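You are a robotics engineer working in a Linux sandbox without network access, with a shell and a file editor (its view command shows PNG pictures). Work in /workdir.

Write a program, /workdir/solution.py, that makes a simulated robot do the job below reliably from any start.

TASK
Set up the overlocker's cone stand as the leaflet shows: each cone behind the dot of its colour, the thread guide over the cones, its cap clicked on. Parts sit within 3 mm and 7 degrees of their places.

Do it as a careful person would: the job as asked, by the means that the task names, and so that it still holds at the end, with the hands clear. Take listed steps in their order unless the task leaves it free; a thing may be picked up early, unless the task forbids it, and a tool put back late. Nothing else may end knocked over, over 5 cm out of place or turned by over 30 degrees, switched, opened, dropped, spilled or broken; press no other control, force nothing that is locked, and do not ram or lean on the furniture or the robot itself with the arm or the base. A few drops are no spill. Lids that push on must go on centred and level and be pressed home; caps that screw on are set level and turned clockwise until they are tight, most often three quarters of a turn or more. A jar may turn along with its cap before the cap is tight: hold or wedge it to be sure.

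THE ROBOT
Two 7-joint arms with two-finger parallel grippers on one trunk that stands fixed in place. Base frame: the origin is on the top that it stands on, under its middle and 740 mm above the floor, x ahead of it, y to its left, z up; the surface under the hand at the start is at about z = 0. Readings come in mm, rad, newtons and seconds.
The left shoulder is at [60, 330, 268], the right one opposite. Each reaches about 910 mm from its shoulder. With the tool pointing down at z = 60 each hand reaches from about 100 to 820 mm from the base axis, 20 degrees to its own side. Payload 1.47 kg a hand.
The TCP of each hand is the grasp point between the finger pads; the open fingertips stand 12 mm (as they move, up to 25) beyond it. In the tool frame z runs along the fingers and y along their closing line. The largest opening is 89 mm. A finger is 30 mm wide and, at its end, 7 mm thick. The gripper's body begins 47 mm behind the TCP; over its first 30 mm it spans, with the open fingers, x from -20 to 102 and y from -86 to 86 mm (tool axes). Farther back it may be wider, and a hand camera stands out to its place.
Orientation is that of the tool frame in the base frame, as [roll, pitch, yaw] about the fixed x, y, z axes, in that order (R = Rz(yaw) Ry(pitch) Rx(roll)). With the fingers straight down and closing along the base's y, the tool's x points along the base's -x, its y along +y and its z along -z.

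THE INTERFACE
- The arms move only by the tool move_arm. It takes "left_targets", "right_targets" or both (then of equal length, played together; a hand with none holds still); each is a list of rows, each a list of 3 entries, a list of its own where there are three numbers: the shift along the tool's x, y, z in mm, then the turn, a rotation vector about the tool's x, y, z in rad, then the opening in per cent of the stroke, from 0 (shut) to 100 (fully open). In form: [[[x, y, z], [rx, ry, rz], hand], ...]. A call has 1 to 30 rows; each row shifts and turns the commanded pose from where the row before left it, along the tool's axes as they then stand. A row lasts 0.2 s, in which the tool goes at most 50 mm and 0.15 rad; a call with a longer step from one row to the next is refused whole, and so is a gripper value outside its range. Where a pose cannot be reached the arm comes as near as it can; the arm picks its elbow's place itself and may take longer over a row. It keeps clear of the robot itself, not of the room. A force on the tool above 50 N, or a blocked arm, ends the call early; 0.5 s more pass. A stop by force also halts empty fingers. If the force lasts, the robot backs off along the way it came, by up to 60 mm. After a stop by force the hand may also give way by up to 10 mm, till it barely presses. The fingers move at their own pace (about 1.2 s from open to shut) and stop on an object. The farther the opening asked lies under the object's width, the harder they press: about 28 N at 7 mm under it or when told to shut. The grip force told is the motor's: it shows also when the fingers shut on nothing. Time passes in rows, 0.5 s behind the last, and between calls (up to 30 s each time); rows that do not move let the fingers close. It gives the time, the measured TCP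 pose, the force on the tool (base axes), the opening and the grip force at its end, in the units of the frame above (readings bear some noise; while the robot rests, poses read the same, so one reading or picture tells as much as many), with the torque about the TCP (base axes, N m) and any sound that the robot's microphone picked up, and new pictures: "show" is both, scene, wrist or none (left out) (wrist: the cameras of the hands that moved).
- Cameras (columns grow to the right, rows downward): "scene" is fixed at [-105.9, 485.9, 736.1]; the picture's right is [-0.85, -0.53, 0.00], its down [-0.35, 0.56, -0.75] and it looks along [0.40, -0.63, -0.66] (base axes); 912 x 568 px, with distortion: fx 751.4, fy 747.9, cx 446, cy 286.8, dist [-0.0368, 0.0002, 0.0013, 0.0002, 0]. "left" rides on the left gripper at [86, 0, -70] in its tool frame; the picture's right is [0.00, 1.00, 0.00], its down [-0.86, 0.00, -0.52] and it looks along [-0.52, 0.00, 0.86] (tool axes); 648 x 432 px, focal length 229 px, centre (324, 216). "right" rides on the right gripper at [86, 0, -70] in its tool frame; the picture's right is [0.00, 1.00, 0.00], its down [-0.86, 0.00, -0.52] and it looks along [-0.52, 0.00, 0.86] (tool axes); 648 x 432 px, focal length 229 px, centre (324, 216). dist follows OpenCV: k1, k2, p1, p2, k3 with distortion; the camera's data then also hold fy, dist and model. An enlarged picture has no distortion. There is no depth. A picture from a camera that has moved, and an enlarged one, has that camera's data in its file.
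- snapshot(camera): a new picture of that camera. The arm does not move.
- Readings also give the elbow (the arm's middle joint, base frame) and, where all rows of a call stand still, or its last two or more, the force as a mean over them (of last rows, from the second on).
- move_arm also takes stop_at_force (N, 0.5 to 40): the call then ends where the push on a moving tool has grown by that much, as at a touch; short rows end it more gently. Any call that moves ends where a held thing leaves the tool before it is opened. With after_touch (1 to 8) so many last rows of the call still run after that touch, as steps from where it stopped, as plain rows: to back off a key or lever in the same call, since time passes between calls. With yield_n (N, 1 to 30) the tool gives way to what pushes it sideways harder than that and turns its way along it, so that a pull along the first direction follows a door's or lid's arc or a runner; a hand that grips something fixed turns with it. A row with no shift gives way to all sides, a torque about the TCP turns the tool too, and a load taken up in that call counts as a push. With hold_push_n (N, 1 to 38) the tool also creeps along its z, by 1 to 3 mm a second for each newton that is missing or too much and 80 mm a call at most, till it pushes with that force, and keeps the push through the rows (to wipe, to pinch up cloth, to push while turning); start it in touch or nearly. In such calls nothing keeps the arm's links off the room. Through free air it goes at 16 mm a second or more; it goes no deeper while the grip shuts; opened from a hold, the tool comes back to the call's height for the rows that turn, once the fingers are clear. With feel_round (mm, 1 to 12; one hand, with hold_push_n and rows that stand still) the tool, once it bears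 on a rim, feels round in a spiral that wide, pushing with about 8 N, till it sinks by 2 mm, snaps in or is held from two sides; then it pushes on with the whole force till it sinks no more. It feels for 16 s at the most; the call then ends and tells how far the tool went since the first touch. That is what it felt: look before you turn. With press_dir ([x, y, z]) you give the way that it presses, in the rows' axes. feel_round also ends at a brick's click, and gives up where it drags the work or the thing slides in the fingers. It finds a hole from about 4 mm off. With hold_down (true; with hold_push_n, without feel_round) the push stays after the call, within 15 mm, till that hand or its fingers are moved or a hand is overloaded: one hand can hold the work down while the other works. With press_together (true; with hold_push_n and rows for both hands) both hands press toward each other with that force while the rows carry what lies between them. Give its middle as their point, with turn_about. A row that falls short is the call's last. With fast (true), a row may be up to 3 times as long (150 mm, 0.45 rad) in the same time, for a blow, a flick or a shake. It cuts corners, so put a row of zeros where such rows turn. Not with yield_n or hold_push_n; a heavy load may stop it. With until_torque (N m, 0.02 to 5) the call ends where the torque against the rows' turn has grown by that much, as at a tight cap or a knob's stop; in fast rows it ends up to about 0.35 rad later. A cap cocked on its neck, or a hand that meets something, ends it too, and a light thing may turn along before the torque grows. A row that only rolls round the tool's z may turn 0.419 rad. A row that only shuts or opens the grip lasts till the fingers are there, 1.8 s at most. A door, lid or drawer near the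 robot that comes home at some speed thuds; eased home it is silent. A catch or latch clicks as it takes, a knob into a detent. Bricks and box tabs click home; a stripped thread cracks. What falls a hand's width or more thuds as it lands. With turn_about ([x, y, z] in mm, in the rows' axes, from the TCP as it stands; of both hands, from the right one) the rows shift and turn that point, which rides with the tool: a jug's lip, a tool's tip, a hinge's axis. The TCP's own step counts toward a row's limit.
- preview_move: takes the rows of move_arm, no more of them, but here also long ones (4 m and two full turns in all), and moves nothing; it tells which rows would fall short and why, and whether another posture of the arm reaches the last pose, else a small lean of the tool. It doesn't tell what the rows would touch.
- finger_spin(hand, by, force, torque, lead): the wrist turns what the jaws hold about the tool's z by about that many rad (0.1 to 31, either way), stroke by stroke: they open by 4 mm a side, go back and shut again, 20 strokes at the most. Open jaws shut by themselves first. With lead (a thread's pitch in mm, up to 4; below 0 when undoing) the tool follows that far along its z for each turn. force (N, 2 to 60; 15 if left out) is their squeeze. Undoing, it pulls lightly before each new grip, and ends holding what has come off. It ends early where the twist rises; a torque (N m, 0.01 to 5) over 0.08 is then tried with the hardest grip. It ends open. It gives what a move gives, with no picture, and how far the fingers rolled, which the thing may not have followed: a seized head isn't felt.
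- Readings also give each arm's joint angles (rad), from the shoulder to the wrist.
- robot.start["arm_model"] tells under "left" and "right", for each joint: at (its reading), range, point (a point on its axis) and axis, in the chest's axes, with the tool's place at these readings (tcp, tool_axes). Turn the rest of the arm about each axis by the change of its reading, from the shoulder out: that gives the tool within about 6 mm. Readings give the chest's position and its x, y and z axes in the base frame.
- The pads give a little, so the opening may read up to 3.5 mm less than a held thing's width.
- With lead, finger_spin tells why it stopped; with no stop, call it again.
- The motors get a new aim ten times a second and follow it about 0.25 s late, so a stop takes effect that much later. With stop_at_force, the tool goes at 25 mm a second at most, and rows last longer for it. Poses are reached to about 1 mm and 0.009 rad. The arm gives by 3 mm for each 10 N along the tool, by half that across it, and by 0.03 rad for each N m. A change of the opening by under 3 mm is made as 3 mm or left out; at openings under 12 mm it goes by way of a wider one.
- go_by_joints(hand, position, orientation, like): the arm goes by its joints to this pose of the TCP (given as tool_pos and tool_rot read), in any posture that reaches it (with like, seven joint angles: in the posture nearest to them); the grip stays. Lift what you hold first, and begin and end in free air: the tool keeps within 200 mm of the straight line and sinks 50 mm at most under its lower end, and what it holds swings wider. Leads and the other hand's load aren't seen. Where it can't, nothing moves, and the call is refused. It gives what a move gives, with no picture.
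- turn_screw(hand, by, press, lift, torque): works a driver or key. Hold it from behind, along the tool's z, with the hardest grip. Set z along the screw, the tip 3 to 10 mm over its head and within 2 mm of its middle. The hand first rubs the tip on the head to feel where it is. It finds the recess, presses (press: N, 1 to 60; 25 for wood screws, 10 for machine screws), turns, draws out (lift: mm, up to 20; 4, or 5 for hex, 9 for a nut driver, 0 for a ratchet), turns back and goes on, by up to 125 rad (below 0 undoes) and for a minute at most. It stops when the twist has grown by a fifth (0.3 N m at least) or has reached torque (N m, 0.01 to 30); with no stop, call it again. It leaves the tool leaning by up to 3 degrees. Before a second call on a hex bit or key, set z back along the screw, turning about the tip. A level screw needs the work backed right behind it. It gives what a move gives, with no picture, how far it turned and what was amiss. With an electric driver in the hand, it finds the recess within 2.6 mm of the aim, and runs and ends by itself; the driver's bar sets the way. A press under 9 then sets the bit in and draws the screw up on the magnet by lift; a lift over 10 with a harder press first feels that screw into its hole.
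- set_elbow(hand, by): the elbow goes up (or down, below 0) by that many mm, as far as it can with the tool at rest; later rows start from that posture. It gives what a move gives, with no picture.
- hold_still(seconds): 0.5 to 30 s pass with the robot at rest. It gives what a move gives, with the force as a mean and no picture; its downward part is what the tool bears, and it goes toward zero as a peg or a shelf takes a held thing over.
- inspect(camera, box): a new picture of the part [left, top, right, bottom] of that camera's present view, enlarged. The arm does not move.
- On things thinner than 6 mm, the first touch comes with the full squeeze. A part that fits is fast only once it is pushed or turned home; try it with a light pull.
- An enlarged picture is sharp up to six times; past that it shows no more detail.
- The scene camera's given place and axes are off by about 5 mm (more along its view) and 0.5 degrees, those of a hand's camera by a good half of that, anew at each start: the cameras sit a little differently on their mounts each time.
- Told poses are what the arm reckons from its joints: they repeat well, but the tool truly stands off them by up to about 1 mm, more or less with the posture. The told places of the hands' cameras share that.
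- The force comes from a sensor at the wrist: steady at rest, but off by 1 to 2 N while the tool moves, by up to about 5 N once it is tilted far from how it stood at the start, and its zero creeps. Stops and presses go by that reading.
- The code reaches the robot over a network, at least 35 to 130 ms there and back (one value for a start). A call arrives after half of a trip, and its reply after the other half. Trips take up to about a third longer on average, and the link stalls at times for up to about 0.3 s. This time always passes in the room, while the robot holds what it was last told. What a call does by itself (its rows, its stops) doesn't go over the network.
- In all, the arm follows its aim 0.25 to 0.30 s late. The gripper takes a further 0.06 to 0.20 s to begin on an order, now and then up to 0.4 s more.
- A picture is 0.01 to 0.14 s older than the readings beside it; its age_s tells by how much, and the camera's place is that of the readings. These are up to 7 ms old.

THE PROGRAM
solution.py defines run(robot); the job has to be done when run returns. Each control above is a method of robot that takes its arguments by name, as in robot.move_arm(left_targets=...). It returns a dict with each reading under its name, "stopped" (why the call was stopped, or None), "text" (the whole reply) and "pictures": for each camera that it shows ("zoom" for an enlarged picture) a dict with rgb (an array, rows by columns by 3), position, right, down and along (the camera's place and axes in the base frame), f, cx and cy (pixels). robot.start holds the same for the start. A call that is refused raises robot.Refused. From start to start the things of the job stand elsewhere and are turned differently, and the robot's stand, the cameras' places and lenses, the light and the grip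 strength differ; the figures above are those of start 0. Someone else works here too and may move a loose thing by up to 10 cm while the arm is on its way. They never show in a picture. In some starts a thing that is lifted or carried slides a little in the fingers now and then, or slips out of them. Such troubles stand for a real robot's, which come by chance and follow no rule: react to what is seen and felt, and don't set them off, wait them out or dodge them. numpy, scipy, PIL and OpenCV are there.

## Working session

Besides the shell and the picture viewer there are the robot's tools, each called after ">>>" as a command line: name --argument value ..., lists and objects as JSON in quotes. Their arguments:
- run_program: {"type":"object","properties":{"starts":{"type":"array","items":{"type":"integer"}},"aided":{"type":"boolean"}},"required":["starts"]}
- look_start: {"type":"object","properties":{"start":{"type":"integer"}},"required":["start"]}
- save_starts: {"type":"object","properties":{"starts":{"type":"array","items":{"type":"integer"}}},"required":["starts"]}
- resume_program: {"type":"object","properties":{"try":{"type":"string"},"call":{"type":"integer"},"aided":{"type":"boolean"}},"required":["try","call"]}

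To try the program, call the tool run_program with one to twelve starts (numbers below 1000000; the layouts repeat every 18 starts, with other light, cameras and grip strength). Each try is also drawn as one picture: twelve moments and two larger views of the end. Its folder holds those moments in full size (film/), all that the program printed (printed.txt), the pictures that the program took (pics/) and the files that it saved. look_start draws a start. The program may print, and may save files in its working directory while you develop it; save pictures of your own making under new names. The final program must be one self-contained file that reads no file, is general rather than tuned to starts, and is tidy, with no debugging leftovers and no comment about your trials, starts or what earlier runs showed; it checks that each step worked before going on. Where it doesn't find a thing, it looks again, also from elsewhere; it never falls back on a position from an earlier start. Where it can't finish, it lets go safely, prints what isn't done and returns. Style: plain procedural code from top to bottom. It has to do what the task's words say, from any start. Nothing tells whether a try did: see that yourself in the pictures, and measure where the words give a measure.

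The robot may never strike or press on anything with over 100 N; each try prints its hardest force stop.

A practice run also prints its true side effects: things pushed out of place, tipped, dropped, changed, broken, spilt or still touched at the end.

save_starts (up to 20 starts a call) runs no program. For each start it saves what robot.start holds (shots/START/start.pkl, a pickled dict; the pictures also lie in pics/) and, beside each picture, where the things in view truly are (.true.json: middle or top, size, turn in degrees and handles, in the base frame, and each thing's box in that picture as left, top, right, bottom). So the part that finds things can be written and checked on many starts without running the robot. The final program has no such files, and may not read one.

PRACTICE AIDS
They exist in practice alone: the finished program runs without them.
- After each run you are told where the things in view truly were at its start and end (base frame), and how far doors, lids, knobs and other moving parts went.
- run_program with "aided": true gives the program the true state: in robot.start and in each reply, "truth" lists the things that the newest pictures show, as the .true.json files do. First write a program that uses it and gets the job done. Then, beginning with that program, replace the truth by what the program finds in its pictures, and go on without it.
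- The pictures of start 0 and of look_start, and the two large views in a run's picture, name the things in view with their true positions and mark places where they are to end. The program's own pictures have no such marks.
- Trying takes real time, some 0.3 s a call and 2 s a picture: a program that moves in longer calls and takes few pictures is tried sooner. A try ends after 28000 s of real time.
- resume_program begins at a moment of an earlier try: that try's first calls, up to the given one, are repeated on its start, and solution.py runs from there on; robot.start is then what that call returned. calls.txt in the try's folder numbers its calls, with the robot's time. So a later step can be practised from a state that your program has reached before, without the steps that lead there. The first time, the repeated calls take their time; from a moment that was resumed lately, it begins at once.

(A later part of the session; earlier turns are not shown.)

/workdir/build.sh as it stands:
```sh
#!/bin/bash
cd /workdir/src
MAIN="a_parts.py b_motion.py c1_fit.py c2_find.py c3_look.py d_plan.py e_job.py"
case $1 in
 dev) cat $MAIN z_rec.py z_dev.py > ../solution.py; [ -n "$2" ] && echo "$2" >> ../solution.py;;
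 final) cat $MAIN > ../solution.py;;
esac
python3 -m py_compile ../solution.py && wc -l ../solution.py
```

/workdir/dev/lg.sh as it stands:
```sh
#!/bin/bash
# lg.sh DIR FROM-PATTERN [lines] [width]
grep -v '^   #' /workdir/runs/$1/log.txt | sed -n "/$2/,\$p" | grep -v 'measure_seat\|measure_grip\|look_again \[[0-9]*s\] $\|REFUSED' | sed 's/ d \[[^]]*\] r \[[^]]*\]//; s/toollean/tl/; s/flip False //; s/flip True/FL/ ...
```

```bash
cd /workdir; cat src/e_job.py src/z_dev.py src/z_rec.py
```

```text
# ---------------------------------------------------------------- taking and placing a part

def is_holding(job, hand, kind):
    narrowest = max(2.5, HANDLING[kind].width - 9)
    return job.now[hand + '_gripper_force'] > 1.5 and narrowest < job.now[hand + '_grip_width'] < HANDLING[kind].widest


def let_go(job, hand, opening):
    job.held, job.tries = None, 0
    set_fingers(job, hand, opening)


def take(job, plan):
    """Looks at the part again and again on the way to it, and lifts it, unless the looks call for another plan."""
    hand, handling = plan.hand, HANDLING[plan.item.kind]
    job.trying, plan.item.pose = ((hand, plan.take.flipped), plan.take.tool), plan.pose
    travel(job, hand, raised(job, plan.take.tool), plan.take.flipped)
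    job.opening[hand] = handling.wide
    if not look_again(job, plan):
        return
    item = plan.item
    if not in_reach(job, hand, plan.take.tool):
        job.barred.append(job.trying)
        return
    standoff = fingertips(handling.width) - moved(inverse(plan.grip), CORNERS[item.kind])[:, 2].min()
    # From close by, a cap that lies can look like one that stands; from high above it does not.
    for height in [standoff + 200] * (item.kind == 'cap' and plan.stops == 0) + [standoff + 50]:
        line(job, hand, shift(z=height) @ plan.take.tool)
        if not measure_loose(job, hand, item):
            raise Mishap('it is not where it was seen')
        fresh = stances(job, hand, item.kind, item.pose, plan.grip, item, plan.take.tool).get(plan.take.flipped)
        if not fresh or fresh.cost > plan.take.cost + 15:
            job.barred.append(job.trying)
            rise(job, hand)
            return
    plan.take, tool = fresh, fresh.tool
    line(job, hand, tool @ shift(z=-standoff - 12))
    if fresh.opening != handling.wide:
        set_fingers(job, hand, fresh.opening)
    # The fingers feel for the ground beside a thing that lies on it.
    lying = 0.9 < lean(item.pose) < 2.3
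    line(job, hand, shift(z=-2 * lying) @ tool, step=3 if lying else 5, touch=4 if lying else 6)
    if tool_pose(job, hand)[2, 3] > tool[2, 3] + 3:
        raise Mishap('the fingers met something on the way down')
    set_fingers(job, hand, handling.squeeze if plan.put else max(0, handling.squeeze - 3))
    job.now = job.robot.hold_still(seconds=1.2)
    if not is_holding(job, hand, item.kind):
        raise Mishap('the fingers did not close on it as they should')
    forget(job, item)
    if is_at_home(job, item):
        job.refuted.append(item)
    job.held = plan
    if line(job, hand, shift(z=28) @ job.aim[hand], step=5, touch=12):
        job.held = None
        raise Mishap('it does not come free')
    rise(job, hand, hang_of(plan.grip))


def drag_out(job, item):
    """Draws or pushes a part that leaves the fingers no room into the open. Returns False if there is no way to."""
    forget(job, item)
    take_stock(job)
    plan = plan_drag(job, item) if item.kind == 'felt' and lean(item.pose) < 1.2 else plan_shove(job, item)
    job.things.append(item)
    if plan is None:
        return False
    hand, tool = plan.hand, plan.take.tool
    job.trying, job.opening[hand] = ((hand, plan.take.flipped), tool), 40
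    travel(job, hand, raised(job, tool), plan.take.flipped)
    line(job, hand, shift(z=100) @ tool)
    seen = middle(item)
    if measure_loose(job, hand, item) and np.linalg.norm(middle(item) - seen) < 16:
        tool = shift(*middle(item) - seen) @ tool
        set_fingers(job, hand, 0)
        line(job, hand, shift(z=15) @ tool)
        line(job, hand, shift(z=-10) @ tool, step=2, touch=3)
        line(job, hand, shift(*plan.way) @ job.aim[hand], step=3, touch=12)
        item.pose = shift(*plan.way) @ item.pose
        line(job, hand, shift(z=90) @ job.aim[hand])
        set_fingers(job, hand, 40)
        measure_loose(job, hand, item)
    rise(job, hand)
    return True


def carry(job, plan, pose):
    """Brings the held part over a pose. Returns the stance there."""
    take_stock(job)
    put = stances(job, plan.hand, plan.item.kind, pose, plan.grip).get(plan.take.flipped)
    if put is None:
        raise Mishap('the hand has no room there')
    job.trying = (plan.hand, put.flipped), put.tool
    travel(job, plan.hand, raised(job, put.tool, hang_of(plan.grip)), put.flipped)
    return put


def set_down(job, plan, pose):
    """Lowers the held part till it rests at this pose, and lets it go."""
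    hand, kind = plan.hand, plan.item.kind
    put = carry(job, plan, pose)
    pose = pose @ turn(z=put.spin)
    line(job, hand, shift(z=50) @ pose @ plan.grip)
    measure_grip(job, plan)
    if is_at_home(job, thing(kind, pose)) and kind != 'guide':
        if not ease_in(job, hand, kind, pose, plan.grip):
            raise Mishap('it does not go into its stand')
    else:
        line(job, hand, shift(z=35) @ pose @ plan.grip)
        line(job, hand, shift(z=-3) @ pose @ plan.grip, step=3, touch=3)
    let_go(job, hand, put.opening)
    job.things.append(thing(kind, pose, plan.item.colour, DOUBTFUL))
    take_stock(job)
    rise(job, hand)


def put_back(job, plan):
    """Sets the held part down where it came from, or else on a clear piece of the mat."""
    kind, pose = plan.item.kind, plan.item.pose
    rise(job, plan.hand, hang_of(plan.grip))
    take_stock(job)
    if job.tries > 3 or plan.take.flipped not in stances(job, plan.hand, kind, pose, plan.grip):
        rests = rests_in(kind, plan.grip) + [np.eye(4)]
        pose = next(clear_places(job, plan, rests, job.aim[plan.hand]), [pose])[0]
    set_down(job, plan, pose)


def ease_in(job, hand, kind, seat, grip):
    """Lowers the held part into its seat by feel. Returns whether it went all the way."""
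    handling = HANDLING[kind]
    mouth, bottom = handling.depth, handling.short

    def height():
        return (inverse(seat) @ tool_pose(job, hand) @ inverse(grip))[2, 3]

    def lower(to, step):
        way = seat[:3, 2] * (to - (inverse(seat) @ job.aim[hand] @ inverse(grip))[2, 3])
        return line(job, hand, shift(*way) @ job.aim[hand], step, touch=5)

    line(job, hand, seat @ shift(z=mouth + 7) @ grip)
    if lower(mouth - 12, 1.5) and height() > mouth - 6:
        press(job, hand, seat, 9, feel_round=4)
        if height() > mouth - 4:
            return False
    for _ in range(4):
        if height() < bottom + 10 or not lower(bottom + 6, 5):
            if not lower(bottom if bottom else -6, 2):
                return True
        if height() < bottom + 3:
            return True
        press(job, hand, seat, 10, seconds=0.8, yield_n=2)
    return height() < bottom + 3


def click_on(job, hand, seat):
    """Presses the held cap till it snaps. Returns whether it did."""
    for force in (16, 26):
        if 'snap' not in job.heard:
            press(job, hand, seat, force, seconds=1.6)
    return 'snap' in job.heard


def true_up(job, plan, slot, spin):
    """Centres a held cone, which has play on its holder, now that it shows right beside the plate."""
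    for _ in range(2):
        measure_grip(job, plan)
        measure_seat(job, plan, slot)
        goal = job.seat @ spin @ plan.grip
        if apart(goal, tool_pose(job, plan.hand)) < 0.9:
            return
        line(job, plan.hand, shift(z=5) @ goal, step=3, touch=6)
        line(job, plan.hand, shift(z=-4) @ goal, step=1.5, touch=4)


def count_in(job, placed, slot):
    forget(job, placed)
    job.built.append(placed)
    job.fitted[placed.kind, slot] = placed
    if placed.kind == 'cone' or all((placed.kind, other) in job.fitted for other in range(len(SLOTS))):
        for item in like_things(job):
            forget(job, item)
    take_stock(job)


def put_in(job, plan, slot):
    """Carries the held part to its seat, fits it, lets go, and looks whether it sits there."""
    hand, kind = plan.hand, plan.item.kind
    handling = HANDLING[kind]
    put = carry(job, plan, job.seat @ shift(z=handling.short))
    spin = turn(z=put.spin)
    # The guide's arm would hide the mast from the camera, so that look is from one side.
    aside = 35 if kind == 'guide' else 0
    job.heard = ''
    for attempt in range(2):
        for gap in handling.gaps:
            line(job, hand, job.seat @ spin @ shift(0, aside, handling.depth + gap) @ plan.grip)
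            measure_grip(job, plan, attempt + job.tries > 0)
            measure_seat(job, plan, slot)
        if aside or plan.grip[2, 2] > -0.98:
            line(job, hand, job.seat @ spin @ shift(z=handling.depth + 25) @ plan.grip)
        is_in = ease_in(job, hand, kind, job.seat @ spin, plan.grip)
        if kind == 'cap':
            is_in = 'snap' in job.heard or is_in and click_on(job, hand, job.seat)
        if is_in:
            break
        line(job, hand, shift(z=handling.depth + 15) @ job.aim[hand])
    else:
        raise Mishap('it does not go into its seat')
    if kind == 'cone':
        true_up(job, plan, slot, spin)
    let_go(job, hand, put.opening)
    placed = thing(kind, job.seat, plan.item.colour)
    top = job.seat[2, 3] + max(handling.height, handling.depth)
    line(job, hand, shift(z=top + 65 - job.aim[hand][2, 3]) @ job.aim[hand])
    if not sits(job, hand, placed, slot) and kind != 'cap':
        raise Mishap('it does not sit in its place')
    count_in(job, placed, slot)
    rise(job, hand)


def recover(job):
    """Gets the hands clear after a mishap.

    A part that is still held is kept for another try or two and then put back; one that got away
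    is looked for.
    """
    plan = job.held
    kind = plan.item.kind if plan else job.wanted[0]
    job.aim = {hand: tool_pose(job, hand) for hand in SHOULDERS}
    if plan and not is_holding(job, plan.hand, kind):
        job.held = job.trying = None
    if job.trying:
        job.barred.append(job.trying)
        job.trying = None
    if job.held:
        job.tries += 1
        rise(job, plan.hand, hang_of(plan.grip))
        if job.tries >= 3:
            put_back(job, plan)
        return
    for hand in job.at_work:
        let_go(job, hand, max(job.opening[hand], HANDLING[kind].narrow))
        rise(job, hand)
    look_around(job, min(job.at_work))


def is_threaded(job, item):
    """Whether a felt has fallen onto a pin; the pin would come up with it."""
    return item.kind == 'felt' and any(apart(pin.pose, item.pose) < 8 for pin in job.built if pin.kind == 'pin')


def advance(job, slot):
    """Takes the wanted part one stage nearer to its seat. Returns False if there is no way to."""
    items = like_things(job)
    for item in items:
        is_there = np.linalg.norm(item.pose[:3, 3] - job.seat[:3, 3]) < (12 if item.kind == 'guide' else 4)
        if is_there and lean(item.pose) < 0.15 and item.score > 0.48 and item.kind != 'cap':
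            count_in(job, item, slot)
            return True
    if not job.held:
        take_stock(job)
        items = [item for item in items if not is_threaded(job, item)]
        in_the_way = [item for item in items if apart(shift(*middle(item)), job.seat) < 60]
        urgent = [item for item in items if (lean(item.pose) > 0.9 or item.pose[2, 3] > 25) and not is_doubtful(job, item)]
        plan = plan_part(job, in_the_way or urgent, job.seat) or plan_part(job, in_the_way or items, job.seat)
        if plan is None and any(drag_out(job, item) for item in in_the_way or items if item.kind == 'felt'):
            return True
        stuck = [item for item in in_the_way or items if not is_doubtful(job, item)]
        plan = plan or plan_clearing(job, stuck)
        if plan is None:
            return any(drag_out(job, item) for item in stuck if lean(item.pose) > 0.9)
        take(job, plan)
    if job.held and job.held.put:
        put_in(job, job.held, slot)
    elif job.held:
        set_down(job, job.held, job.held.stop)
    return True


def fit_part(job, kind, slot):
    """Gets one part into its place, trying afresh after each mishap. Returns whether it is there."""
    job.wanted = kind, job.dots[slot] if kind == 'cone' else None
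    job.seat, job.barred, job.trying = seat_of(job, kind, slot), [], None
    surveys, troubled = 0, False
    for _ in range(30):
        try:
            if troubled:
                recover(job)
            troubled = False
            if not advance(job, slot):
                surveys += 1
                if surveys > 4:
                    break
                for item in like_things(job):
                    forget(job, item)
                    job.refuted.append(item)
                job.refuted = job.refuted * (surveys != 3)
                survey(job, surveys)
        except (Mishap, job.robot.Refused) as mishap:
            print(f'{kind} {slot + 1}: {mishap}')
            troubled = True
        if (kind, slot) in job.fitted:
            return True
    return False


def stand_clear(job):
    """Puts back what is still held and takes the hands out of the way."""
    for _ in range(3):
        try:
            job.aim = {hand: tool_pose(job, hand) for hand in SHOULDERS}
            if job.held:
                job.tries += 2
                put_back(job, job.held)
            for hand in job.at_work:
                set_fingers(job, hand, max(job.opening[hand], 30))
                rise(job, hand)
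                park(job, hand)
            return
        except (Mishap, job.robot.Refused) as mishap:
            print(f'standing clear: {mishap}')


# Each row is filled from the end that is farther from where its parts lie, so that nothing is carried over it.
STEPS = ([(kind, slot) for kind, order in (('pin', 1), ('felt', -1), ('holder', -1), ('cone', 1)) for slot in range(4)[::order]]
         + [(kind, 0) for kind in ('thick mast', 'thin mast', 'guide', 'cap')])


def run(robot):
    job = SimpleNamespace(robot=robot, now=robot.start, heard='', at_work=set(SHOULDERS), held=None, tries=0,
                          things=[], built=[], fitted={}, refuted=[], clutter=np.zeros((0, 3)), tallest=180.0,
                          wanted=None, seat=None, wall=np.inf, lenses={}, whites={}, opening={hand: STROKE for hand in SHOULDERS},
                          mounts={hand: np.eye(4) for hand in SHOULDERS})
    job.aim = {hand: tool_pose(job, hand) for hand in SHOULDERS}
    to_do = list(STEPS)
    try:
        get_bearings(job)
        while to_do and fit_part(job, *to_do[0]):
            to_do.pop(0)
    except (Mishap, robot.Refused) as mishap:
        print(mishap)
    stand_clear(job)
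    if to_do:
        print('Not done:', ', '.join(f'{kind} {slot + 1}' for kind, slot in to_do))
    else:
        print('The cone stand is set up.')


# ---- dev wrapper
import builtins,traceback,time
_log=open('log.txt','w')
np.set_printoptions(precision=1,suppress=True,linewidth=200)
def print(*a): builtins.print(*a,file=_log,flush=True)
_KNOWN=('time','text','pictures','truth','arm_model','stopped','head pan, tilt')
class _Spy:
    def __init__(s,r): s.r=r; s.n=0; s.start=r.start; s.Refused=r.Refused
    def __getattr__(s,name):
        def f(**k):
            s.n+=1; h=k.get('hand') or k.get('camera') or ('left' if 'left_targets' in k else 'right')
            try: r=getattr(s.r,name)(**k)
            except s.r.Refused as e: _REP.append(None); print('#%d REFUSED'%s.n,name,str(e)[:200],np.array(k.get('position',0))); raise
            _REP.append(_pack(r))
            if name=='preview_move':
                if 'every row' not in r['text']: print('#%d preview'%s.n,r['text'][:250])
            elif name not in('snapshot','inspect','hold_still'):
                ex={a:b for a,b in r.items() if not a.startswith(('left_','right_','chest','right joints','left joints','stopped in')) and a not in _KNOWN}
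                opt={a:b for a,b in k.items() if a in('stop_at_force','hold_push_n','feel_round','yield_n')}
                print('   #%d %.0fs %s %s'%(s.n,r['time'],h[0],'J' if name=='go_by_joints' else 'm'),np.array(r[h+'_tool_pos']),'F',np.array(r[h+'_contact_force']),'w',r[h+'_grip_width'],r[h+'_gripper_force'],list(opt.values()) or '',np.array(r[h+'_joint angles']) if name=='go_by_joints' else '',(r['stopped'] or '')[:90].replace('the force on the tool changed by as much as was asked','touch'),ex or '')
            return r
        return f
_run,_take,_fit,_carry=run,take,fit_part,carry
def take(job,plan):
    print(' take',_d(plan.item),plan.hand,'cost %.0f'%plan.cost,'flip',plan.take.flipped,'put' if plan.put else 'stop %s L%.1f'%(plan.stop[:3,3],lean(plan.stop)),'toollean %.2f pitch %.2f'%(np.pi-lean(plan.take.tool),np.arctan2(-plan.grip[0,2],-plan.grip[2,2])),'ENDS'*int(abs(plan.grip[2,1])>.9))
    return _take(job,plan)
_DROPS=set(); _drag=drag_out
def drag_out(job,item): print(' DRAG',_d(item)); r=_drag(job,item); print(' dragged',r); return r
def carry(job,plan,pose):
    key=(plan.item.kind,sum(k==plan.item.kind for k,_ in job.fitted))
    for mode in ('way','seat'):
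      if key+(mode,) in _DROPS and plan.put:
        _DROPS.discard(key+(mode,)); hand=plan.hand; goal=raised(job,plan.put.tool,hang_of(plan.grip))
        if mode=='way':
            k=_RNG.integers(-1,4)
            try:
                if k>=0: swing(job,hand,arc(hand,job.aim[hand],goal,plan.take.flipped,5)[k],plan.take.flipped)
            except Mishap: pass
            d=unit((goal[:3,3]-job.aim[hand][:3,3])*[1,1,0])*_RNG.uniform(20,90)*(k>=0)+[*_RNG.normal(0,4,2),5]; st=45
        else:
            _carry(job,plan,pose); line(job,hand,shift(*_RNG.normal(0,9,2),-15)@job.aim[hand]); d=[*_RNG.normal(0,2,2),0]; st=.7
        job.held=None; job.opening[hand]=HANDLING[key[0]].wide
        try: line(job,hand,shift(*d)@job.aim[hand]@turn(0,*_RNG.normal(0,.05,2)),step=st)
        except Mishap: pass
        job.held=plan; print('INJECTED DROP',key,mode,job.aim[hand][:3,3]); raise Mishap('it slipped out of the fingers')
    return _carry(job,plan,pose)
_adv=advance; _TP=[0]; LIMIT=450
def advance(job,slot):
    if job.now['time']-_TP[0]>LIMIT: raise RuntimeError('DEV TIME LIMIT')
    return _adv(job,slot)
def fit_part(job,kind,slot):
    _TP[0]=job.now['time']
    print('==',kind,slot,'real %.0f cpu %.0f'%(time.time()-_T0,time.process_time()))
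    if not INJECT: return _fit(job,kind,slot)
    need={'cone':'holder','holder':'felt','cap':'guide'}.get(kind,RESTS_ON[kind])
    if need!='plate' and (need,slot) not in job.fitted: print('SKIPPED',kind,slot); return True
    try: ok=_fit(job,kind,slot)
    except Exception: ok=False; print('CRASH',traceback.format_exc()[-400:])
    if not ok: print('FAILED',kind,slot); stand_clear(job); job.held=None
    return True
def run(robot):
    global _RNG
    _RNG=np.random.default_rng(int(robot.start['pictures']['left']['rgb'].sum()))
    if INJECT: _DROPS.update(INJECT(_RNG))
    try: _run(_Spy(robot))
    except Exception: print('CRASH',traceback.format_exc())
INJECT=None


# ---- dev recording
import pickle,time,copy
_REP=[]; _N=[0]; _T0=time.time()
def _pack(r):
    r=dict(r)
    if r.get('pictures'): r['pictures']={k:dict(p,rgb=cv2.imencode('.png',p['rgb'],[cv2.IMWRITE_PNG_COMPRESSION,1])[1]) for k,p in r['pictures'].items()}
    return r
def _state(job):
    s=SimpleNamespace(**{k:v for k,v in vars(job).items() if k not in('robot','skins','lenses','now')})
    s.now={k:v for k,v in job.now.items() if k!='pictures'}
    s.lenses={h:SimpleNamespace(f=v.f,centre=v.centre,on_tool=v.on_tool,rgb=np.zeros((432,648,0))) for h,v in job.lenses.items()}
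    return s
def _d(it): return '%s%s(%.0f,%.0f,%.0f)%s s%.2f'%(it.kind,'/'+it.colour[0] if it.colour else '',*middle(it),' L%.2f'%lean(it.pose) if lean(it.pose)>.06 else '',it.score)
def _rv(T): return (Rotation.from_matrix(T[:3,:3]).as_rotvec()*100).round(1)
def _recorded(name):
    f=globals()[name]
    def g(job,*a):
        _N[0]+=1; n=_N[0]; before=pickle.dumps((_state(job),a)); _REP.clear(); old=list(job.things); t0=time.process_time()
        g0=a[0].grip if name=='measure_grip' else None; s0=job.seat; p0=a[1].pose if name in('measure_loose','sits') else None
        out=None
        try: out=f(job,*a); return out
        finally:
            pickle.dump(dict(name=name,before=before,replies=list(_REP),start=_pack(job.robot.start) if name=='get_bearings' else None),open('v%03d_%s.pkl'%(n,name),'wb'))
            if name=='measure_grip': d=inverse(g0)@a[0].grip; m='d %s r %s s%.2f'%(d[:3,3],_rv(d),_S[0])
            elif name=='measure_seat': d=inverse(s0)@seat_of(job,a[0].item.kind,a[1]); m='d %s r %s s%s'%(d[:3,3],_rv(d),['%.2f'%s for s in _S[::-1][:2]])
            elif p0 is not None: d=inverse(p0)@a[1].pose; m='%s d %s r %s %s'%(_d(a[1]),d[:3,3],_rv(d),out)
            else: m=' '.join(['-'+_d(i) for i in old if not any(i is j for j in job.things)]+['+'+_d(i) for i in job.things if not any(i is j for j in old)])
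            if name in('measure_loose','sits','measure_grip','look_around','survey'):
                T=[t for r in _REP if r for t in (r.get('truth') or [])]; w=job.wanted
                T={tuple(t['centre']):t for t in T if _NAME[w[0]] in t['name'] and (not w[1] or w[1] in t['name'])}
                it=a[1] if p0 is not None else thing(w[0],tool_pose(job,a[0].hand)@inverse(a[0].grip)) if name=='measure_grip' else None
                if it and T:
                    c=moved(it.pose,(CORNERS[it.kind].min(axis=0)+CORNERS[it.kind].max(axis=0))/2); t=min(T.values(),key=lambda t:np.linalg.norm(c-t['centre']))
                    m+=' ERR %s tilt %.0f/%s'%(c-t['centre'],np.degrees(lean(it.pose)),t['tilt'])
                    if name=='sits': m+=' TRUE %s'%(list(map(int,t['centre'])),)
                elif T: m+=' TRUE '+' '.join('%s/%s'%(tuple(map(int,k)),t['tilt']) for k,t in T.items() if not any(b.kind==w[0] and np.linalg.norm(middle(b)[:2]-k[:2])<8 for b in job.built))
            if name=='get_bearings': m+=' BUILT '+' '.join(_d(i) for i in job.built)+' %s %s'%(getattr(job,'dots',''),{h:M[:3,3] for h,M in job.mounts.items()})
            print('  v%03d %s [%.0fs] %s'%(n,name,time.process_time()-t0,m)); _S.clear()
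    globals()[name]=g
_NAME={'pin':'spool pin','felt':'felt','holder':'holder','cone':'overlock cone','thick mast':'thick','thin mast':'thin','guide':'guide','cap':'cap'}
_S=[]; _fit0=fit
def fit(*a,**k):
    s=_fit0(*a,**k); _S.append(s); return s
for _n in 'get_bearings survey look_around look_again measure_loose measure_grip measure_seat sits'.split(): _recorded(_n)
```

```bash
cd /workdir; export OMP_NUM_THREADS=1 OPENBLAS_NUM_THREADS=1; ./build.sh dev; tail -3 solution.py; time python3 dev/mock.py 3 | tail -3; ls runs | tail -20; cat dev/t_gb.py; nproc; df -h /workdir | tail -1
```

```text
2027 ../solution.py
    try: _run(_Spy(robot))
    except Exception: print('CRASH',traceback.format_exc())
INJECT=None
 take cap [ 422. -560.   19.] L0.0 h-0.0 right cost 3 flip False put toollean 0.00 pitch -0.00
The cone stand is set up.
5s
031_start134
031_start136
031_start139
031_start141
032_start142
032_start143
032_start144
032_start145
032_start146
032_start147
032_start148
032_start149
033_start150
033_start151
033_start152
033_start153
033_start154
033_start155
033_start156
033_start157
exec(open('/workdir/dev/rp.py').read())
def one(d):
    t=time.process_time(); job,a,V,out=replay(d,1)
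    from collections import Counter
    c=Counter(i.kind for i in job.things); exp=dict(cone=4,holder=4,felt=4,pin=4,guide=1,cap=1); exp['thick mast']=exp['thin mast']=1
    return '%s %.0fs missing %s weak/odd: %s'%(d,time.process_time()-t,{k:v-c[k] for k,v in exp.items() if v!=c[k]},' '.join(ds(i) for i in job.things if i.score<.4 or lean(i.pose)>.5 or i.kind in TOPS and not is_at_home(job,i)))
if __name__=='__main__':
    from multiprocessing import Pool
    with Pool(3) as p:
        for r in p.map(one,sys.argv[1:],1): print(r)
1
/dev/vda        252G   15G   67G  19% /
real	0m4.893s
user	0m4.164s
sys	0m0.728s
```

>>> run_program --starts '[158,159,160,161,162,163,164,165]'

```text
start 158: the program ran to its end; ended at 587 s after 404 calls; force stops 0; side effects: none; picture: runs/034_start158/film.png
truly, at the start (base frame, mm): spool pin middle [232.0, 273.0, 59.0], turned -90.0 degrees; felt cushion middle [179.0, -328.0, 11.0], turned 115.0 degrees; cone holder middle [363.0, -331.0, 28.0], turned 105.0 degrees; yellow overlock cone middle [410.0, 158.0, 65.0], turned -67.0 degrees; spool pin middle [232.0, 221.0, 59.0], turned -90.0 degrees; cone holder middle [362.0, -519.0, 28.0], turned 127.0 degrees; green overlock cone middle [322.0, 245.0, 65.0], turned -90.0 degrees; spool pin middle [232.0, 169.0, 59.0], turned -90.0 degrees; felt cushion middle [247.0, -450.0, 14.0], turned -18.0 degrees; cone holder middle [424.0, -315.0, 28.0], turned -90.0 degrees; blue overlock cone middle [422.0, 245.0, 65.0], turned -90.0 degrees; spool pin middle [232.0, 117.0, 59.0], turned -90.0 degrees; felt cushion middle [354.0, -407.0, 14.0], turned -111.0 degrees; cone holder middle [437.0, -392.0, 28.0], turned 116.0 degrees; red overlock cone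 middle [322.0, 145.0, 65.0], turned -90.0 degrees; thick mast middle [407.0, 65.0, 92.0], turned -90.0 degrees
truly, at the end (base frame, mm): spool pin middle [257.0, 14.0, 63.0], turned -100.0 degrees; felt cushion middle [179.0, -328.0, 11.0], turned 115.0 degrees; cone holder middle [363.0, -331.0, 28.0], turned 105.0 degrees; yellow overlock cone middle [410.0, 158.0, 65.0], turned -67.0 degrees; spool pin middle [257.0, -62.0, 63.0], turned -121.0 degrees; felt cushion middle [257.0, -138.0, 36.0], turned 3.0 degrees; cone holder middle [362.0, -519.0, 28.0], turned 127.0 degrees; green overlock cone middle [322.0, 245.0, 65.0], turned -90.0 degrees; spool pin middle [257.0, -138.0, 63.0], turned -110.0 degrees; felt cushion middle [257.0, -63.0, 36.0], turned 66.0 degrees; cone holder middle [424.0, -315.0, 28.0], turned -90.0 degrees; blue overlock cone middle [422.0, 245.0, 65.0], turned -90.0 degrees; spool pin middle [257.0, -214.0, 63.0], turned -130.0 degrees; felt cushion middle [257.0, 14.0, 36.0], turned -44.0 degrees; cone holder middle [437.0, -392.0, 28.0], turned 116.0 degrees; red overlock cone middle [322.0, 145.0, 65.0], turned -90.0 degrees

start 159: the program ran to its end; ended at 909 s after 655 calls; force stops 0; side effects: none; picture: runs/034_start159/film.png
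truly, at the start (base frame, mm): spool pin middle [232.0, 223.0, 59.0], turned -90.0 degrees; felt cushion middle [240.0, -365.0, 14.0], turned -90.0 degrees; cone holder middle [332.0, -365.0, 28.0], turned -90.0 degrees; yellow overlock cone middle [422.0, 95.0, 65.0], turned -90.0 degrees; spool pin middle [232.0, 171.0, 59.0], turned -90.0 degrees; felt cushion middle [272.0, -537.0, 14.0], turned 149.0 degrees; cone holder middle [360.0, -556.0, 28.0], turned 116.0 degrees; green overlock cone middle [322.0, 195.0, 65.0], turned -90.0 degrees; spool pin middle [232.0, 119.0, 59.0], turned -90.0 degrees; felt cushion middle [38.0, -473.0, 5.0], turned -108.0 degrees; cone holder middle [424.0, -365.0, 28.0], turned -90.0 degrees; blue overlock cone middle [402.0, 214.0, 65.0], turned -98.0 degrees; spool pin middle [232.0, 67.0, 59.0], turned -90.0 degrees; felt cushion middle [332.0, -453.0, 14.0], turned -90.0 degrees; cone holder middle [419.0, -472.0, 28.0], turned 53.0 degrees; red overlock cone middle [322.0, 95.0, 65.0], turned -90.0 degrees
truly, at the end (base frame, mm): felt cushion middle [258.0, -187.0, 36.0], turned -99.0 degrees; yellow overlock cone middle [258.0, -35.0, 97.0], turned -100.0 degrees; felt cushion middle [258.0, -36.0, 36.0], turned 71.0 degrees; green overlock cone middle [257.0, -114.0, 97.0], turned -130.0 degrees; felt cushion middle [257.0, -264.0, 36.0], turned -132.0 degrees; blue overlock cone middle [257.0, -190.0, 97.0], turned 163.0 degrees; felt cushion middle [257.0, -111.0, 36.0], turned 102.0 degrees; red overlock cone middle [258.0, -262.0, 97.0], turned -108.0 degrees; thick mast middle [306.0, -149.0, 100.0], turned -180.0 degrees; thin mast middle [302.0, -147.0, 212.0], turned -90.0 degrees; thread guide middle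 [277.0, -147.0, 250.0], turned -90.0 degrees; mast cap middle [300.0, -147.0, 268.0], turned -24.0 degrees

start 160: the program ran to its end; ended at 915 s after 661 calls; force stops 0; side effects: none; picture: runs/034_start160/film.png
truly, at the start (base frame, mm): spool pin middle [232.0, 323.0, 59.0], turned -90.0 degrees; felt cushion middle [266.0, -258.0, 14.0], turned -168.0 degrees; cone holder middle [443.0, -216.0, 28.0], turned 165.0 degrees; yellow overlock cone middle [408.0, 208.0, 65.0], turned -176.0 degrees; spool pin middle [232.0, 271.0, 59.0], turned -90.0 degrees; felt cushion middle [210.0, -349.0, 14.0], turned 140.0 degrees; cone holder middle [324.0, -461.0, 28.0], turned -2.0 degrees; green overlock cone middle [308.0, 308.0, 65.0], turned -2.0 degrees; spool pin middle [232.0, 219.0, 59.0], turned -90.0 degrees; cone holder middle [427.0, -283.0, 28.0], turned 96.0 degrees; blue overlock cone middle [402.0, 301.0, 65.0], turned -84.0 degrees; spool pin middle [232.0, 167.0, 59.0], turned -90.0 degrees; felt cushion middle [332.0, -353.0, 14.0], turned -90.0 degrees; cone holder middle [461.0, -380.0, 28.0], turned 44.0 degrees; red overlock cone middle [322.0, 195.0, 65.0], turned -90.0 degrees; thick mast middle [407.0, 115.0, 92.0], turned -90.0 degrees
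truly, at the end (base frame, mm): felt cushion middle [258.0, -163.0, 36.0], turned -160.0 degrees; yellow overlock cone middle [256.0, 65.0, 97.0], turned 174.0 degrees; felt cushion middle [258.0, -88.0, 36.0], turned -40.0 degrees; green overlock cone middle [256.0, -14.0, 97.0], turned -84.0 degrees; felt cushion middle [257.0, -12.0, 36.0], turned 79.0 degrees; blue overlock cone middle [256.0, -89.0, 97.0], turned 157.0 degrees; felt cushion middle [257.0, 64.0, 36.0], turned 119.0 degrees; red overlock cone middle [258.0, -164.0, 97.0], turned -142.0 degrees; thick mast middle [306.0, -50.0, 100.0], turned -180.0 degrees; thin mast middle [302.0, -50.0, 212.0], turned -90.0 degrees; thread guide middle [277.0, -49.0, 250.0], turned -90.0 degrees; mast cap middle [299.0, -49.0, 268.0], turned 39.0 degrees

start 161: the program ran to its end; ended at 1135 s after 800 calls; force stops 0; side effects: none; picture: runs/034_start161/film.png
truly, at the start (base frame, mm): spool pin middle [232.0, 173.0, 59.0], turned -90.0 degrees; felt cushion middle [184.0, -417.0, 12.0], turned 154.0 degrees; cone holder middle [332.0, -415.0, 28.0], turned -90.0 degrees; yellow overlock cone middle [422.0, 45.0, 65.0], turned -90.0 degrees; spool pin middle [232.0, 121.0, 59.0], turned -90.0 degrees; felt cushion middle [120.0, -595.0, 5.0], turned 39.0 degrees; cone holder middle [332.0, -591.0, 28.0], turned -90.0 degrees; green overlock cone middle [322.0, 162.0, 65.0], turned 32.0 degrees; spool pin middle [232.0, 69.0, 59.0], turned -90.0 degrees; felt cushion middle [247.0, -549.0, 14.0], turned 142.0 degrees; cone holder middle [395.0, -437.0, 28.0], turned -179.0 degrees; blue overlock cone middle [422.0, 145.0, 65.0], turned -90.0 degrees; spool pin middle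 [232.0, 17.0, 59.0], turned -90.0 degrees; felt cushion middle [332.0, -503.0, 14.0], turned -90.0 degrees; cone holder middle [482.0, -511.0, 26.0], turned 57.0 degrees; red overlock cone middle [331.0, 64.0, 65.0], turned 26.0 degrees
truly, at the end (base frame, mm): spool pin middle [258.0, -86.0, 63.0], turned -179.0 degrees; felt cushion middle [258.0, -315.0, 36.0], turned 151.0 degrees; cone holder middle [258.0, -238.0, 60.0], turned -90.0 degrees; yellow overlock cone middle [257.0, -86.0, 97.0], turned -90.0 degrees; spool pin middle [257.0, -162.0, 63.0], turned -108.0 degrees; felt cushion middle [258.0, -86.0, 36.0], turned 140.0 degrees; cone holder middle [257.0, -86.0, 60.0], turned 0.0 degrees; green overlock cone middle [257.0, -162.0, 97.0], turned -10.0 degrees; spool pin middle [257.0, -238.0, 63.0], turned 80.0 degrees; felt cushion middle [256.0, -162.0, 36.0], turned 83.0 degrees; cone holder middle [257.0, -162.0, 60.0], turned -29.0 degrees; blue overlock cone middle [258.0, -238.0, 97.0], turned -120.0 degrees; spool pin middle [258.0, -314.0, 63.0], turned -110.0 degrees; felt cushion middle [257.0, -238.0, 36.0], turned 63.0 degrees; cone holder middle [258.0, -314.0, 60.0], turned -70.0 degrees; red overlock cone middle [257.0, -315.0, 97.0], turned -24.0 degrees

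start 162: the program ran to its end; ended at 991 s after 711 calls; force stops 0; side effects: none; picture: runs/034_start162/film.png
truly, at the start (base frame, mm): spool pin middle [182.0, 173.0, 59.0], turned -90.0 degrees; felt cushion middle [29.0, -429.0, 5.0], turned -20.0 degrees; cone holder middle [282.0, -415.0, 28.0], turned -90.0 degrees; yellow overlock cone middle [372.0, 45.0, 65.0], turned -90.0 degrees; spool pin middle [182.0, 121.0, 59.0], turned -90.0 degrees; cone holder middle [327.0, -611.0, 28.0], turned -95.0 degrees; green overlock cone middle [272.0, 145.0, 65.0], turned -90.0 degrees; spool pin middle [182.0, 69.0, 59.0], turned -90.0 degrees; felt cushion middle [235.0, -604.0, 14.0], turned -71.0 degrees; cone holder middle [353.0, -419.0, 28.0], turned -76.0 degrees; blue overlock cone middle [372.0, 145.0, 65.0], turned -90.0 degrees; spool pin middle [182.0, 17.0, 59.0], turned -90.0 degrees; felt cushion middle [282.0, -503.0, 14.0], turned -90.0 degrees; cone holder middle [350.0, -526.0, 28.0], turned -109.0 degrees; red overlock cone middle [272.0, 45.0, 65.0], turned -90.0 degrees; thick mast middle [357.0, -35.0, 92.0], turned -90.0 degrees
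truly, at the end (base frame, mm): spool pin middle [207.0, -86.0, 63.0], turned -169.0 degrees; felt cushion middle [207.0, -314.0, 36.0], turned -87.0 degrees; yellow overlock cone middle [208.0, -85.0, 97.0], turned -80.0 degrees; spool pin middle [207.0, -162.0, 63.0], turned -110.0 degrees; felt cushion middle [208.0, -162.0, 36.0], turned 164.0 degrees; green overlock cone middle [207.0, -162.0, 97.0], turned -118.0 degrees; felt cushion middle [206.0, -86.0, 36.0], turned -169.0 degrees; blue overlock cone middle [207.0, -237.0, 97.0], turned -130.0 degrees; felt cushion middle [208.0, -238.0, 36.0], turned -152.0 degrees; red overlock cone middle [207.0, -313.0, 97.0], turned -171.0 degrees; thick mast middle [256.0, -200.0, 100.0], turned 180.0 degrees; thin mast middle [252.0, -200.0, 212.0], turned -90.0 degrees; thread guide middle [227.0, -199.0, 250.0], turned -90.0 degrees; mast cap middle [249.0, -200.0, 268.0], turned -20.0 degrees

start 163: the program ran to its end; ended at 1104 s after 741 calls; force stops 0; side effects: none; picture: runs/034_start163/film.png
truly, at the start (base frame, mm): spool pin middle [182.0, 173.0, 59.0], turned -90.0 degrees; cone holder middle [282.0, -415.0, 28.0], turned -90.0 degrees; yellow overlock cone middle [372.0, 45.0, 65.0], turned -90.0 degrees; spool pin middle [182.0, 121.0, 59.0], turned -90.0 degrees; cone holder middle [276.0, -621.0, 28.0], turned -75.0 degrees; green overlock cone middle [272.0, 145.0, 65.0], turned -90.0 degrees; spool pin middle [182.0, 69.0, 59.0], turned -90.0 degrees; felt cushion middle [11.0, -532.0, 5.0], turned 82.0 degrees; cone holder middle [390.0, -382.0, 28.0], turned -23.0 degrees; blue overlock cone middle [383.0, 143.0, 65.0], turned -63.0 degrees; spool pin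 middle [182.0, 17.0, 59.0], turned -90.0 degrees; felt cushion middle [314.0, -515.0, 14.0], turned 109.0 degrees; cone holder middle [414.0, -514.0, 28.0], turned -49.0 degrees; red overlock cone middle [272.0, 45.0, 65.0], turned -90.0 degrees; thick mast middle [357.0, -35.0, 92.0], turned -90.0 degrees; thin mast middle [307.0, -355.0, 66.0], turned -90.0 degrees
truly, at the end (base frame, mm): spool pin middle [207.0, -86.0, 63.0], turned -170.0 degrees; felt cushion middle [207.0, -314.0, 36.0], turned 166.0 degrees; yellow overlock cone middle [208.0, -85.0, 97.0], turned -80.0 degrees; spool pin middle [207.0, -162.0, 63.0], turned -110.0 degrees; felt cushion middle [208.0, -238.0, 36.0], turned -34.0 degrees; green overlock cone middle [208.0, -161.0, 97.0], turned -119.0 degrees; felt cushion middle [207.0, -162.0, 36.0], turned -123.0 degrees; blue overlock cone middle [208.0, -238.0, 97.0], turned -113.0 degrees; felt cushion middle [207.0, -86.0, 36.0], turned -12.0 degrees; red overlock cone middle [208.0, -313.0, 97.0], turned -159.0 degrees; thick mast middle [256.0, -200.0, 100.0], turned -180.0 degrees; thin mast middle [252.0, -200.0, 212.0], turned -90.0 degrees; thread guide middle [227.0, -200.0, 250.0], turned -90.0 degrees; mast cap middle [250.0, -200.0, 268.0], turned 36.0 degrees

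start 164: the program ran to its end; ended at 954 s after 688 calls; force stops 0; side effects: none; picture: runs/034_start164/film.png
truly, at the start (base frame, mm): spool pin middle [232.0, 323.0, 59.0], turned -90.0 degrees; felt cushion middle [201.0, -264.0, 14.0], turned -123.0 degrees; cone holder middle [332.0, -265.0, 28.0], turned -90.0 degrees; yellow overlock cone middle [422.0, 195.0, 65.0], turned -90.0 degrees; spool pin middle [232.0, 271.0, 59.0], turned -90.0 degrees; felt cushion middle [72.0, -427.0, 5.0], turned -59.0 degrees; cone holder middle [347.0, -450.0, 28.0], turned 148.0 degrees; green overlock cone middle [307.0, 289.0, 65.0], turned -173.0 degrees; spool pin middle [232.0, 219.0, 59.0], turned -90.0 degrees; felt cushion middle [260.0, -462.0, 14.0], turned 77.0 degrees; cone holder middle [401.0, -283.0, 28.0], turned -123.0 degrees; blue overlock cone middle [422.0, 295.0, 65.0], turned -90.0 degrees; spool pin middle [232.0, 167.0, 59.0], turned -90.0 degrees; felt cushion middle [332.0, -353.0, 14.0], turned -90.0 degrees; cone holder middle [468.0, -299.0, 28.0], turned 89.0 degrees; red overlock cone middle [322.0, 195.0, 65.0], turned -90.0 degrees
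truly, at the end (base frame, mm): felt cushion middle [257.0, -88.0, 36.0], turned -177.0 degrees; yellow overlock cone middle [258.0, 64.0, 97.0], turned -100.0 degrees; felt cushion middle [257.0, -163.0, 36.0], turned 168.0 degrees; green overlock cone middle [257.0, -13.0, 97.0], turned 137.0 degrees; felt cushion middle [257.0, -12.0, 36.0], turned -151.0 degrees; blue overlock cone middle [257.0, -88.0, 97.0], turned -100.0 degrees; felt cushion middle [257.0, 65.0, 36.0], turned -62.0 degrees; red overlock cone middle [257.0, -164.0, 97.0], turned -121.0 degrees; thick mast middle [306.0, -49.0, 100.0], turned -180.0 degrees; thin mast middle [302.0, -49.0, 212.0], turned -90.0 degrees; thread guide middle [277.0, -48.0, 250.0], turned -91.0 degrees; mast cap middle [299.0, -48.0, 268.0], turned -25.0 degrees

start 165: the program ran to its end; ended at 915 s after 646 calls; force stops 0; side effects: none; picture: runs/034_start165/film.png
truly, at the start (base frame, mm): spool pin middle [232.0, 173.0, 59.0], turned -90.0 degrees; felt cushion middle [253.0, -477.0, 14.0], turned -4.0 degrees; cone holder middle [326.0, -431.0, 28.0], turned -76.0 degrees; yellow overlock cone middle [422.0, 45.0, 65.0], turned -90.0 degrees; spool pin middle [232.0, 121.0, 59.0], turned -90.0 degrees; cone holder middle [332.0, -591.0, 28.0], turned -90.0 degrees; green overlock cone middle [322.0, 145.0, 65.0], turned -90.0 degrees; spool pin middle [232.0, 69.0, 59.0], turned -90.0 degrees; cone holder middle [404.0, -428.0, 28.0], turned 45.0 degrees; blue overlock cone middle [422.0, 145.0, 65.0], turned -90.0 degrees; spool pin middle [232.0, 17.0, 59.0], turned -90.0 degrees; felt cushion middle [332.0, -503.0, 14.0], turned -90.0 degrees; cone holder middle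 [400.0, -528.0, 28.0], turned -68.0 degrees; red overlock cone middle [322.0, 45.0, 65.0], turned -90.0 degrees; thick mast middle [407.0, -35.0, 92.0], turned -90.0 degrees; thin mast middle [357.0, -355.0, 66.0], turned -90.0 degrees
truly, at the end (base frame, mm): spool pin middle [257.0, -162.0, 63.0], turned -90.0 degrees; felt cushion middle [257.0, -162.0, 36.0], turned -78.0 degrees; cone holder middle [257.0, -239.0, 60.0], turned -46.0 degrees; yellow overlock cone middle [257.0, -86.0, 97.0], turned -81.0 degrees; spool pin middle [257.0, -86.0, 63.0], turned -170.0 degrees; felt cushion middle [257.0, -314.0, 36.0], turned 2.0 degrees; cone holder middle [257.0, -162.0, 60.0], turned 40.0 degrees; green overlock cone middle [257.0, -163.0, 97.0], turned -130.0 degrees; spool pin middle [257.0, -238.0, 63.0], turned 121.0 degrees; felt cushion middle [257.0, -238.0, 36.0], turned 163.0 degrees; cone holder middle [257.0, -315.0, 60.0], turned 35.0 degrees; blue overlock cone middle [257.0, -239.0, 97.0], turned -130.0 degrees; spool pin middle [257.0, -314.0, 63.0], turned -120.0 degrees; felt cushion middle [257.0, -86.0, 36.0], turned 72.0 degrees; cone holder middle [258.0, -86.0, 60.0], turned -8.0 degrees; red overlock cone middle [256.0, -313.0, 97.0], turned 160.0 degrees
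```

```bash
cd /workdir; cat dev/sum.sh; dev/sum.sh 034 200 12
```

```text
#!/bin/bash
# sum.sh RUN : mishaps and endings per start
for d in /workdir/runs/$1_*; do echo "=== $(basename $d) $(grep -c '^ take' $d/log.txt) takes, last: $(grep '^==' $d/log.txt | tail -1)"
grep -v '^   #' $d/log.txt | grep -v 'REFUSED\|look_again\| take\|measure_seat\|measure_grip\|measure_loose.*True\|sits.*True\|^==\|get_bearings\|preview' | cut -c1-${2:-170} | uniq -c | awk '{ if ($1==1) $1=""; print }' | head -${3:-14}; done
=== 034_start158 8 takes, last: == felt 0 real 897 cpu 71
 felt 3: the fingers did not close on it as they should
 v029 look_around [1s]
 DRAG felt(180,-327,11) L0.25 s0.56
 dragged False
 v040 survey [12s] +felt(180,-328,11) L0.25 s0.39
 DRAG felt(180,-328,11) L0.25 s0.39
 dragged False
 v041 survey [13s]
 v042 survey [4s] +felt(182,-327,12) L0.28 s0.60
 DRAG felt(182,-327,12) L0.28 s0.60
 dragged False
 v043 survey [13s] +felt(180,-328,11) L0.25 s0.39
=== 034_start159 21 takes, last: == cap 0 real 1699 cpu 74
 cap 1: the fingers did not close on it as they should
 v118 look_around [16s] -cap(424,-541,19) s0.68 +cap(368,-481,19) s0.53
 The cone stand is set up.
=== 034_start160 22 takes, last: == cap 0 real 1807 cpu 120
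 felt 4: it slipped out of the fingers
 v024 look_around [11s] +felt(333,-354,14) s0.51
 cone 1: it slipped out of the fingers
 v067 look_around [13s] +cone/r(322,192,60) s0.64
 The cone stand is set up.
=== 034_start161 26 takes, last: == cap 0 real 2049 cpu 100
 pin 2: it does not go into its seat
      2 felt 1: it slipped out of the fingers
 v046 look_around [6s] +felt(233,-494,14) s0.51
 felt 1: it slipped out of the fingers
 v049 look_around [7s] +felt(233,-494,14) s0.51
 felt 1: it slipped out of the fingers
 v052 look_around [7s] +felt(234,-494,14) s0.49
 The cone stand is set up.
=== 034_start162 22 takes, last: == cap 0 real 1868 cpu 78
 The cone stand is set up.
=== 034_start163 24 takes, last: == cap 0 real 1936 cpu 103
 felt 1: the fingers did not close on it as they should
 v041 look_around [7s] -felt(171,-638,12) L0.28 s0.62 +felt(105,-638,5) s0.57
 The cone stand is set up.
=== 034_start164 22 takes, last: == cap 0 real 1815 cpu 87
 felt 1: it slipped out of the fingers
 v042 look_around [4s] +felt(233,-345,14) s0.51
 The cone stand is set up.
=== 034_start165 22 takes, last: == cap 0 real 1751 cpu 84
 felt 4: the fingers did not close on it as they should
 v024 look_around [7s] -felt(109,-624,6) s0.69 +felt(111,-567,5) s0.58
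 felt 2: it slipped out of the fingers
 v037 look_around [4s] +felt(111,-567,5) s0.59
 CRASH Traceback (most recent call last):
 File "solution.py", line 2025, in run
 try: _run(_Spy(robot))
 ~~~~^^^^^^^^^^^^^
 File "solution.py", line 1904, in run
 while to_do and fit_part(job, *to_do[0]):
 ~~~~~~~~^^^^^^^^^^^^^^^^
 File "solution.py", line 2014, in fit_part
```

```bash
cd /workdir; tail -60 runs/034_start165/log.txt | cut -c1-220; echo; dev/lg.sh 034_start158 '== felt 2' 70 200
```

```text
   #610 874s r m [ 307.6 -199.6  271.5] F [-0.4 -0.6  0.3] w 10.0 25.3 [5]  stopped in row 7 (right hand): touch; the  
   #611 875s r m [ 307.6 -199.5  271.4] F [-0.3 -0.7 -0.3] w 31.9 0.1    
   #612 876s r m [ 307.3 -200.4  333.6] F [-0.3 -0.7 -0.1] w 31.9 0.1    
  v111 sits [0s] thin mast(308,-200,197) s0.69 d [ 0.9 -0.2 -0. ] r [-0.3  0.3  0.1] True
   #615 878s r m [ 307.2 -200.5  348.2] F [-0.4 -0.5 -0.5] w 31.9 0.1    
== guide 0 real 1693 cpu 83
 take guide(386,-200,26) s0.60 right cost 14 flip False put toollean 0.00 pitch 0.00 
   #616 880s r J [ 434.9 -200.1  348.1] F [-0.3 -0.5 -0.4] w 31.9 0.0  [ 0.3 -0.3  0.   2.   0.   1.4  0.3]  
  v112 look_again [0s] 
   #619 884s r m [ 436.3 -200.4  109.2] F [-0.4 -0.6 -0.2] w 43.9 0.0    
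  v113 measure_loose [0s] guide(388,-200,26) s0.77 d [2.2 0.7 0.2] r [ 0.1 -0.3 -0.2] True
   #621 885s r m [ 438.9 -199.9   71.5] F [-0.6 -0.3 -0.6] w 43.9 0.0    
   #622 887s r m [ 437.9 -200.    47.2] F [-0.3 -0.7 -0.4] w 43.9 0.1 [6]   
   #623 888s r m [ 437.9 -200.1   47.3] F [-0.4 -0.8 -0.4] w 22.1 24.5    
   #625 892s r m [ 438.5 -199.9   75.9] F [-0.2 -0.5 -0.9] w 22.1 24.1 [12]   
   #627 894s r m [ 437.9 -200.   349.4] F [-0.5 -0.5 -1.4] w 22.1 24.7    
   #628 895s r J [ 307.  -200.4  350.2] F [-0.4 -0.6 -0.7] w 22.1 24.9  [ 0.5 -0.7  0.   2.3  0.   1.5  0.5]  
   #629 896s r m [ 307.9 -165.3  340.2] F [-0.4 -0.5 -0.9] w 22.1 24.9    
  v114 measure_grip [0s] d [ 2.3  0.2 -2.3] r [ 0.1  0.4 -0.1] s0.70
  v115 measure_seat [0s] d [-0.3  1.1 -0. ] r [-0.2  0.3  0. ] s['0.65']
   #632 898s r m [ 309.4 -199.5  321.7] F [ 0.1 -0.6 -1.2] w 22.1 24.5    
   #633 899s r m [ 310.  -199.5  304. ] F [-0.6 -0.6 -1.2] w 22.1 24.9    
   #634 902s r m [ 310.2 -199.3  284.4] F [-0.3 -0.7 -0.7] w 22.1 24.8 [5]   
   #635 903s r m [ 310.8 -199.1  283.7] F [-0.5 -0.5  0. ] w 22.1 25.2 [5]  stopped in row 2 (right hand): touch; the  
   #636 904s r m [ 311.5 -198.3  283.3] F [-0.7 -0.8  9.8] w 22.1 24.6 [10, 2]   
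   #637 906s r m [ 310.1 -198.7  272.2] F [-0.3 -0.8 -0.8] w 22.1 24.7 [5]   
   #638 907s r m [ 310.1 -199.1  270.4] F [-0.4 -0.5  0.5] w 22.1 25.1 [5]  stopped in row 3 (right hand): touch; the  
   #639 908s r m [ 310.1 -199.1  270.3] F [-0.4 -0.7 -0.1] w 43.9 0.1    
   #640 909s r m [ 309.7 -199.9  332.9] F [-0.2 -0.6 -0.4] w 43.9 0.1    
  v116 sits [0s] guide(251,-199,242) L0.11 s0.71 d [-6.7 -0.3 -0.1] r [  0.1 -11.   -0.3] True
   #643 910s r m [ 310.4 -199.   347.2] F [-0.3 -0.7 -0.3] w 43.9 0.0    
== cap 0 real 1751 cpu 84
 take cap(411,-648,12) L1.57 s0.43 right cost 144 flip False stop [ 387.5 -561.3   20.4] L1.6 toollean 0.00 pitch -1.11 ENDS
   #644 914s r J [ 411.8 -647.3  348.3] F [-0.2 -0.7 -0.5] w 43.9 0.0  [-0.6 -0.  -0.1  1.7 -0.   1.4  0.9]  
  v117 look_again [0s] 
CRASH Traceback (most recent call last):
  File "solution.py", line 2025, in run
    try: _run(_Spy(robot))
         ~~~~^^^^^^^^^^^^^
  File "solution.py", line 1904, in run
    while to_do and fit_part(job, *to_do[0]):
                    ~~~~~~~~^^^^^^^^^^^^^^^^
  File "solution.py", line 2014, in fit_part
    if not INJECT: return _fit(job,kind,slot)
                          ~~~~^^^^^^^^^^^^^^^
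  File "solution.py", line 1856, in fit_part
    if not advance(job, slot):
           ~~~~~~~^^^^^^^^^^^
  File "solution.py", line 2010, in advance
    return _adv(job,slot)
  File "solution.py", line 1838, in advance
    take(job, plan)
    ~~~~^^^^^^^^^^^
  File "solution.py", line 1986, in take
    return _take(job,plan)
  File "solution.py", line 1594, in take
    for height in [standoff + 200] * (item.kind == 'cap' and plan.stops == 0) + [standoff + 50]:
                  ~~~~~~~~~~~~~~~~~^~~~~~~~~~~~~~~~~~~~~~~~~~~~~~~~~~~~~~~~~~
TypeError: can't multiply sequence by non-int of type 'numpy.bool'


== felt 2 real 667 cpu 68
 take felt(248,-448,14) s0.65 right cost 20 FL put tl 0.01 pitch -0.00 
 v028 loose [0s] felt(247,-450,14) s0.63 True
felt 3: the fingers did not close on it as they should
 v029 look_around [1s] 
 take felt(247,-450,14) s0.63 right cost 20 FL put tl 0.01 pitch -0.00 
 v031 loose [0s] felt(248,-449,14) s0.64 True
 v034 sits [0s] felt(257,-63,36) s0.72 True
== felt 1 real 827 cpu 70
 take felt(99,-463,5) s0.58 right cost 13 FL put tl 0.00 pitch -0.00 
 v036 loose [0s] felt(98,-466,5) s0.68 True
 v039 sits [0s] felt(258,-138,35) s0.68 True
== felt 0 real 897 cpu 71
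 DRAG felt(180,-327,11) L0.25 s0.56
 dragged False
 v040 survey [12s] +felt(180,-328,11) L0.25 s0.39
 DRAG felt(180,-328,11) L0.25 s0.39
 dragged False
 v041 survey [13s] 
 v042 survey [4s] +felt(182,-327,12) L0.28 s0.60
 DRAG felt(182,-327,12) L0.28 s0.60
 dragged False
 v043 survey [13s] +felt(180,-328,11) L0.25 s0.39
 DRAG felt(180,-328,11) L0.25 s0.39
 dragged False
Not done: felt 1, holder 4, holder 3, holder 2, holder 1, cone 1, cone 2, cone 3, cone 4, thick mast 1, thin mast 1, guide 1, cap 1
```

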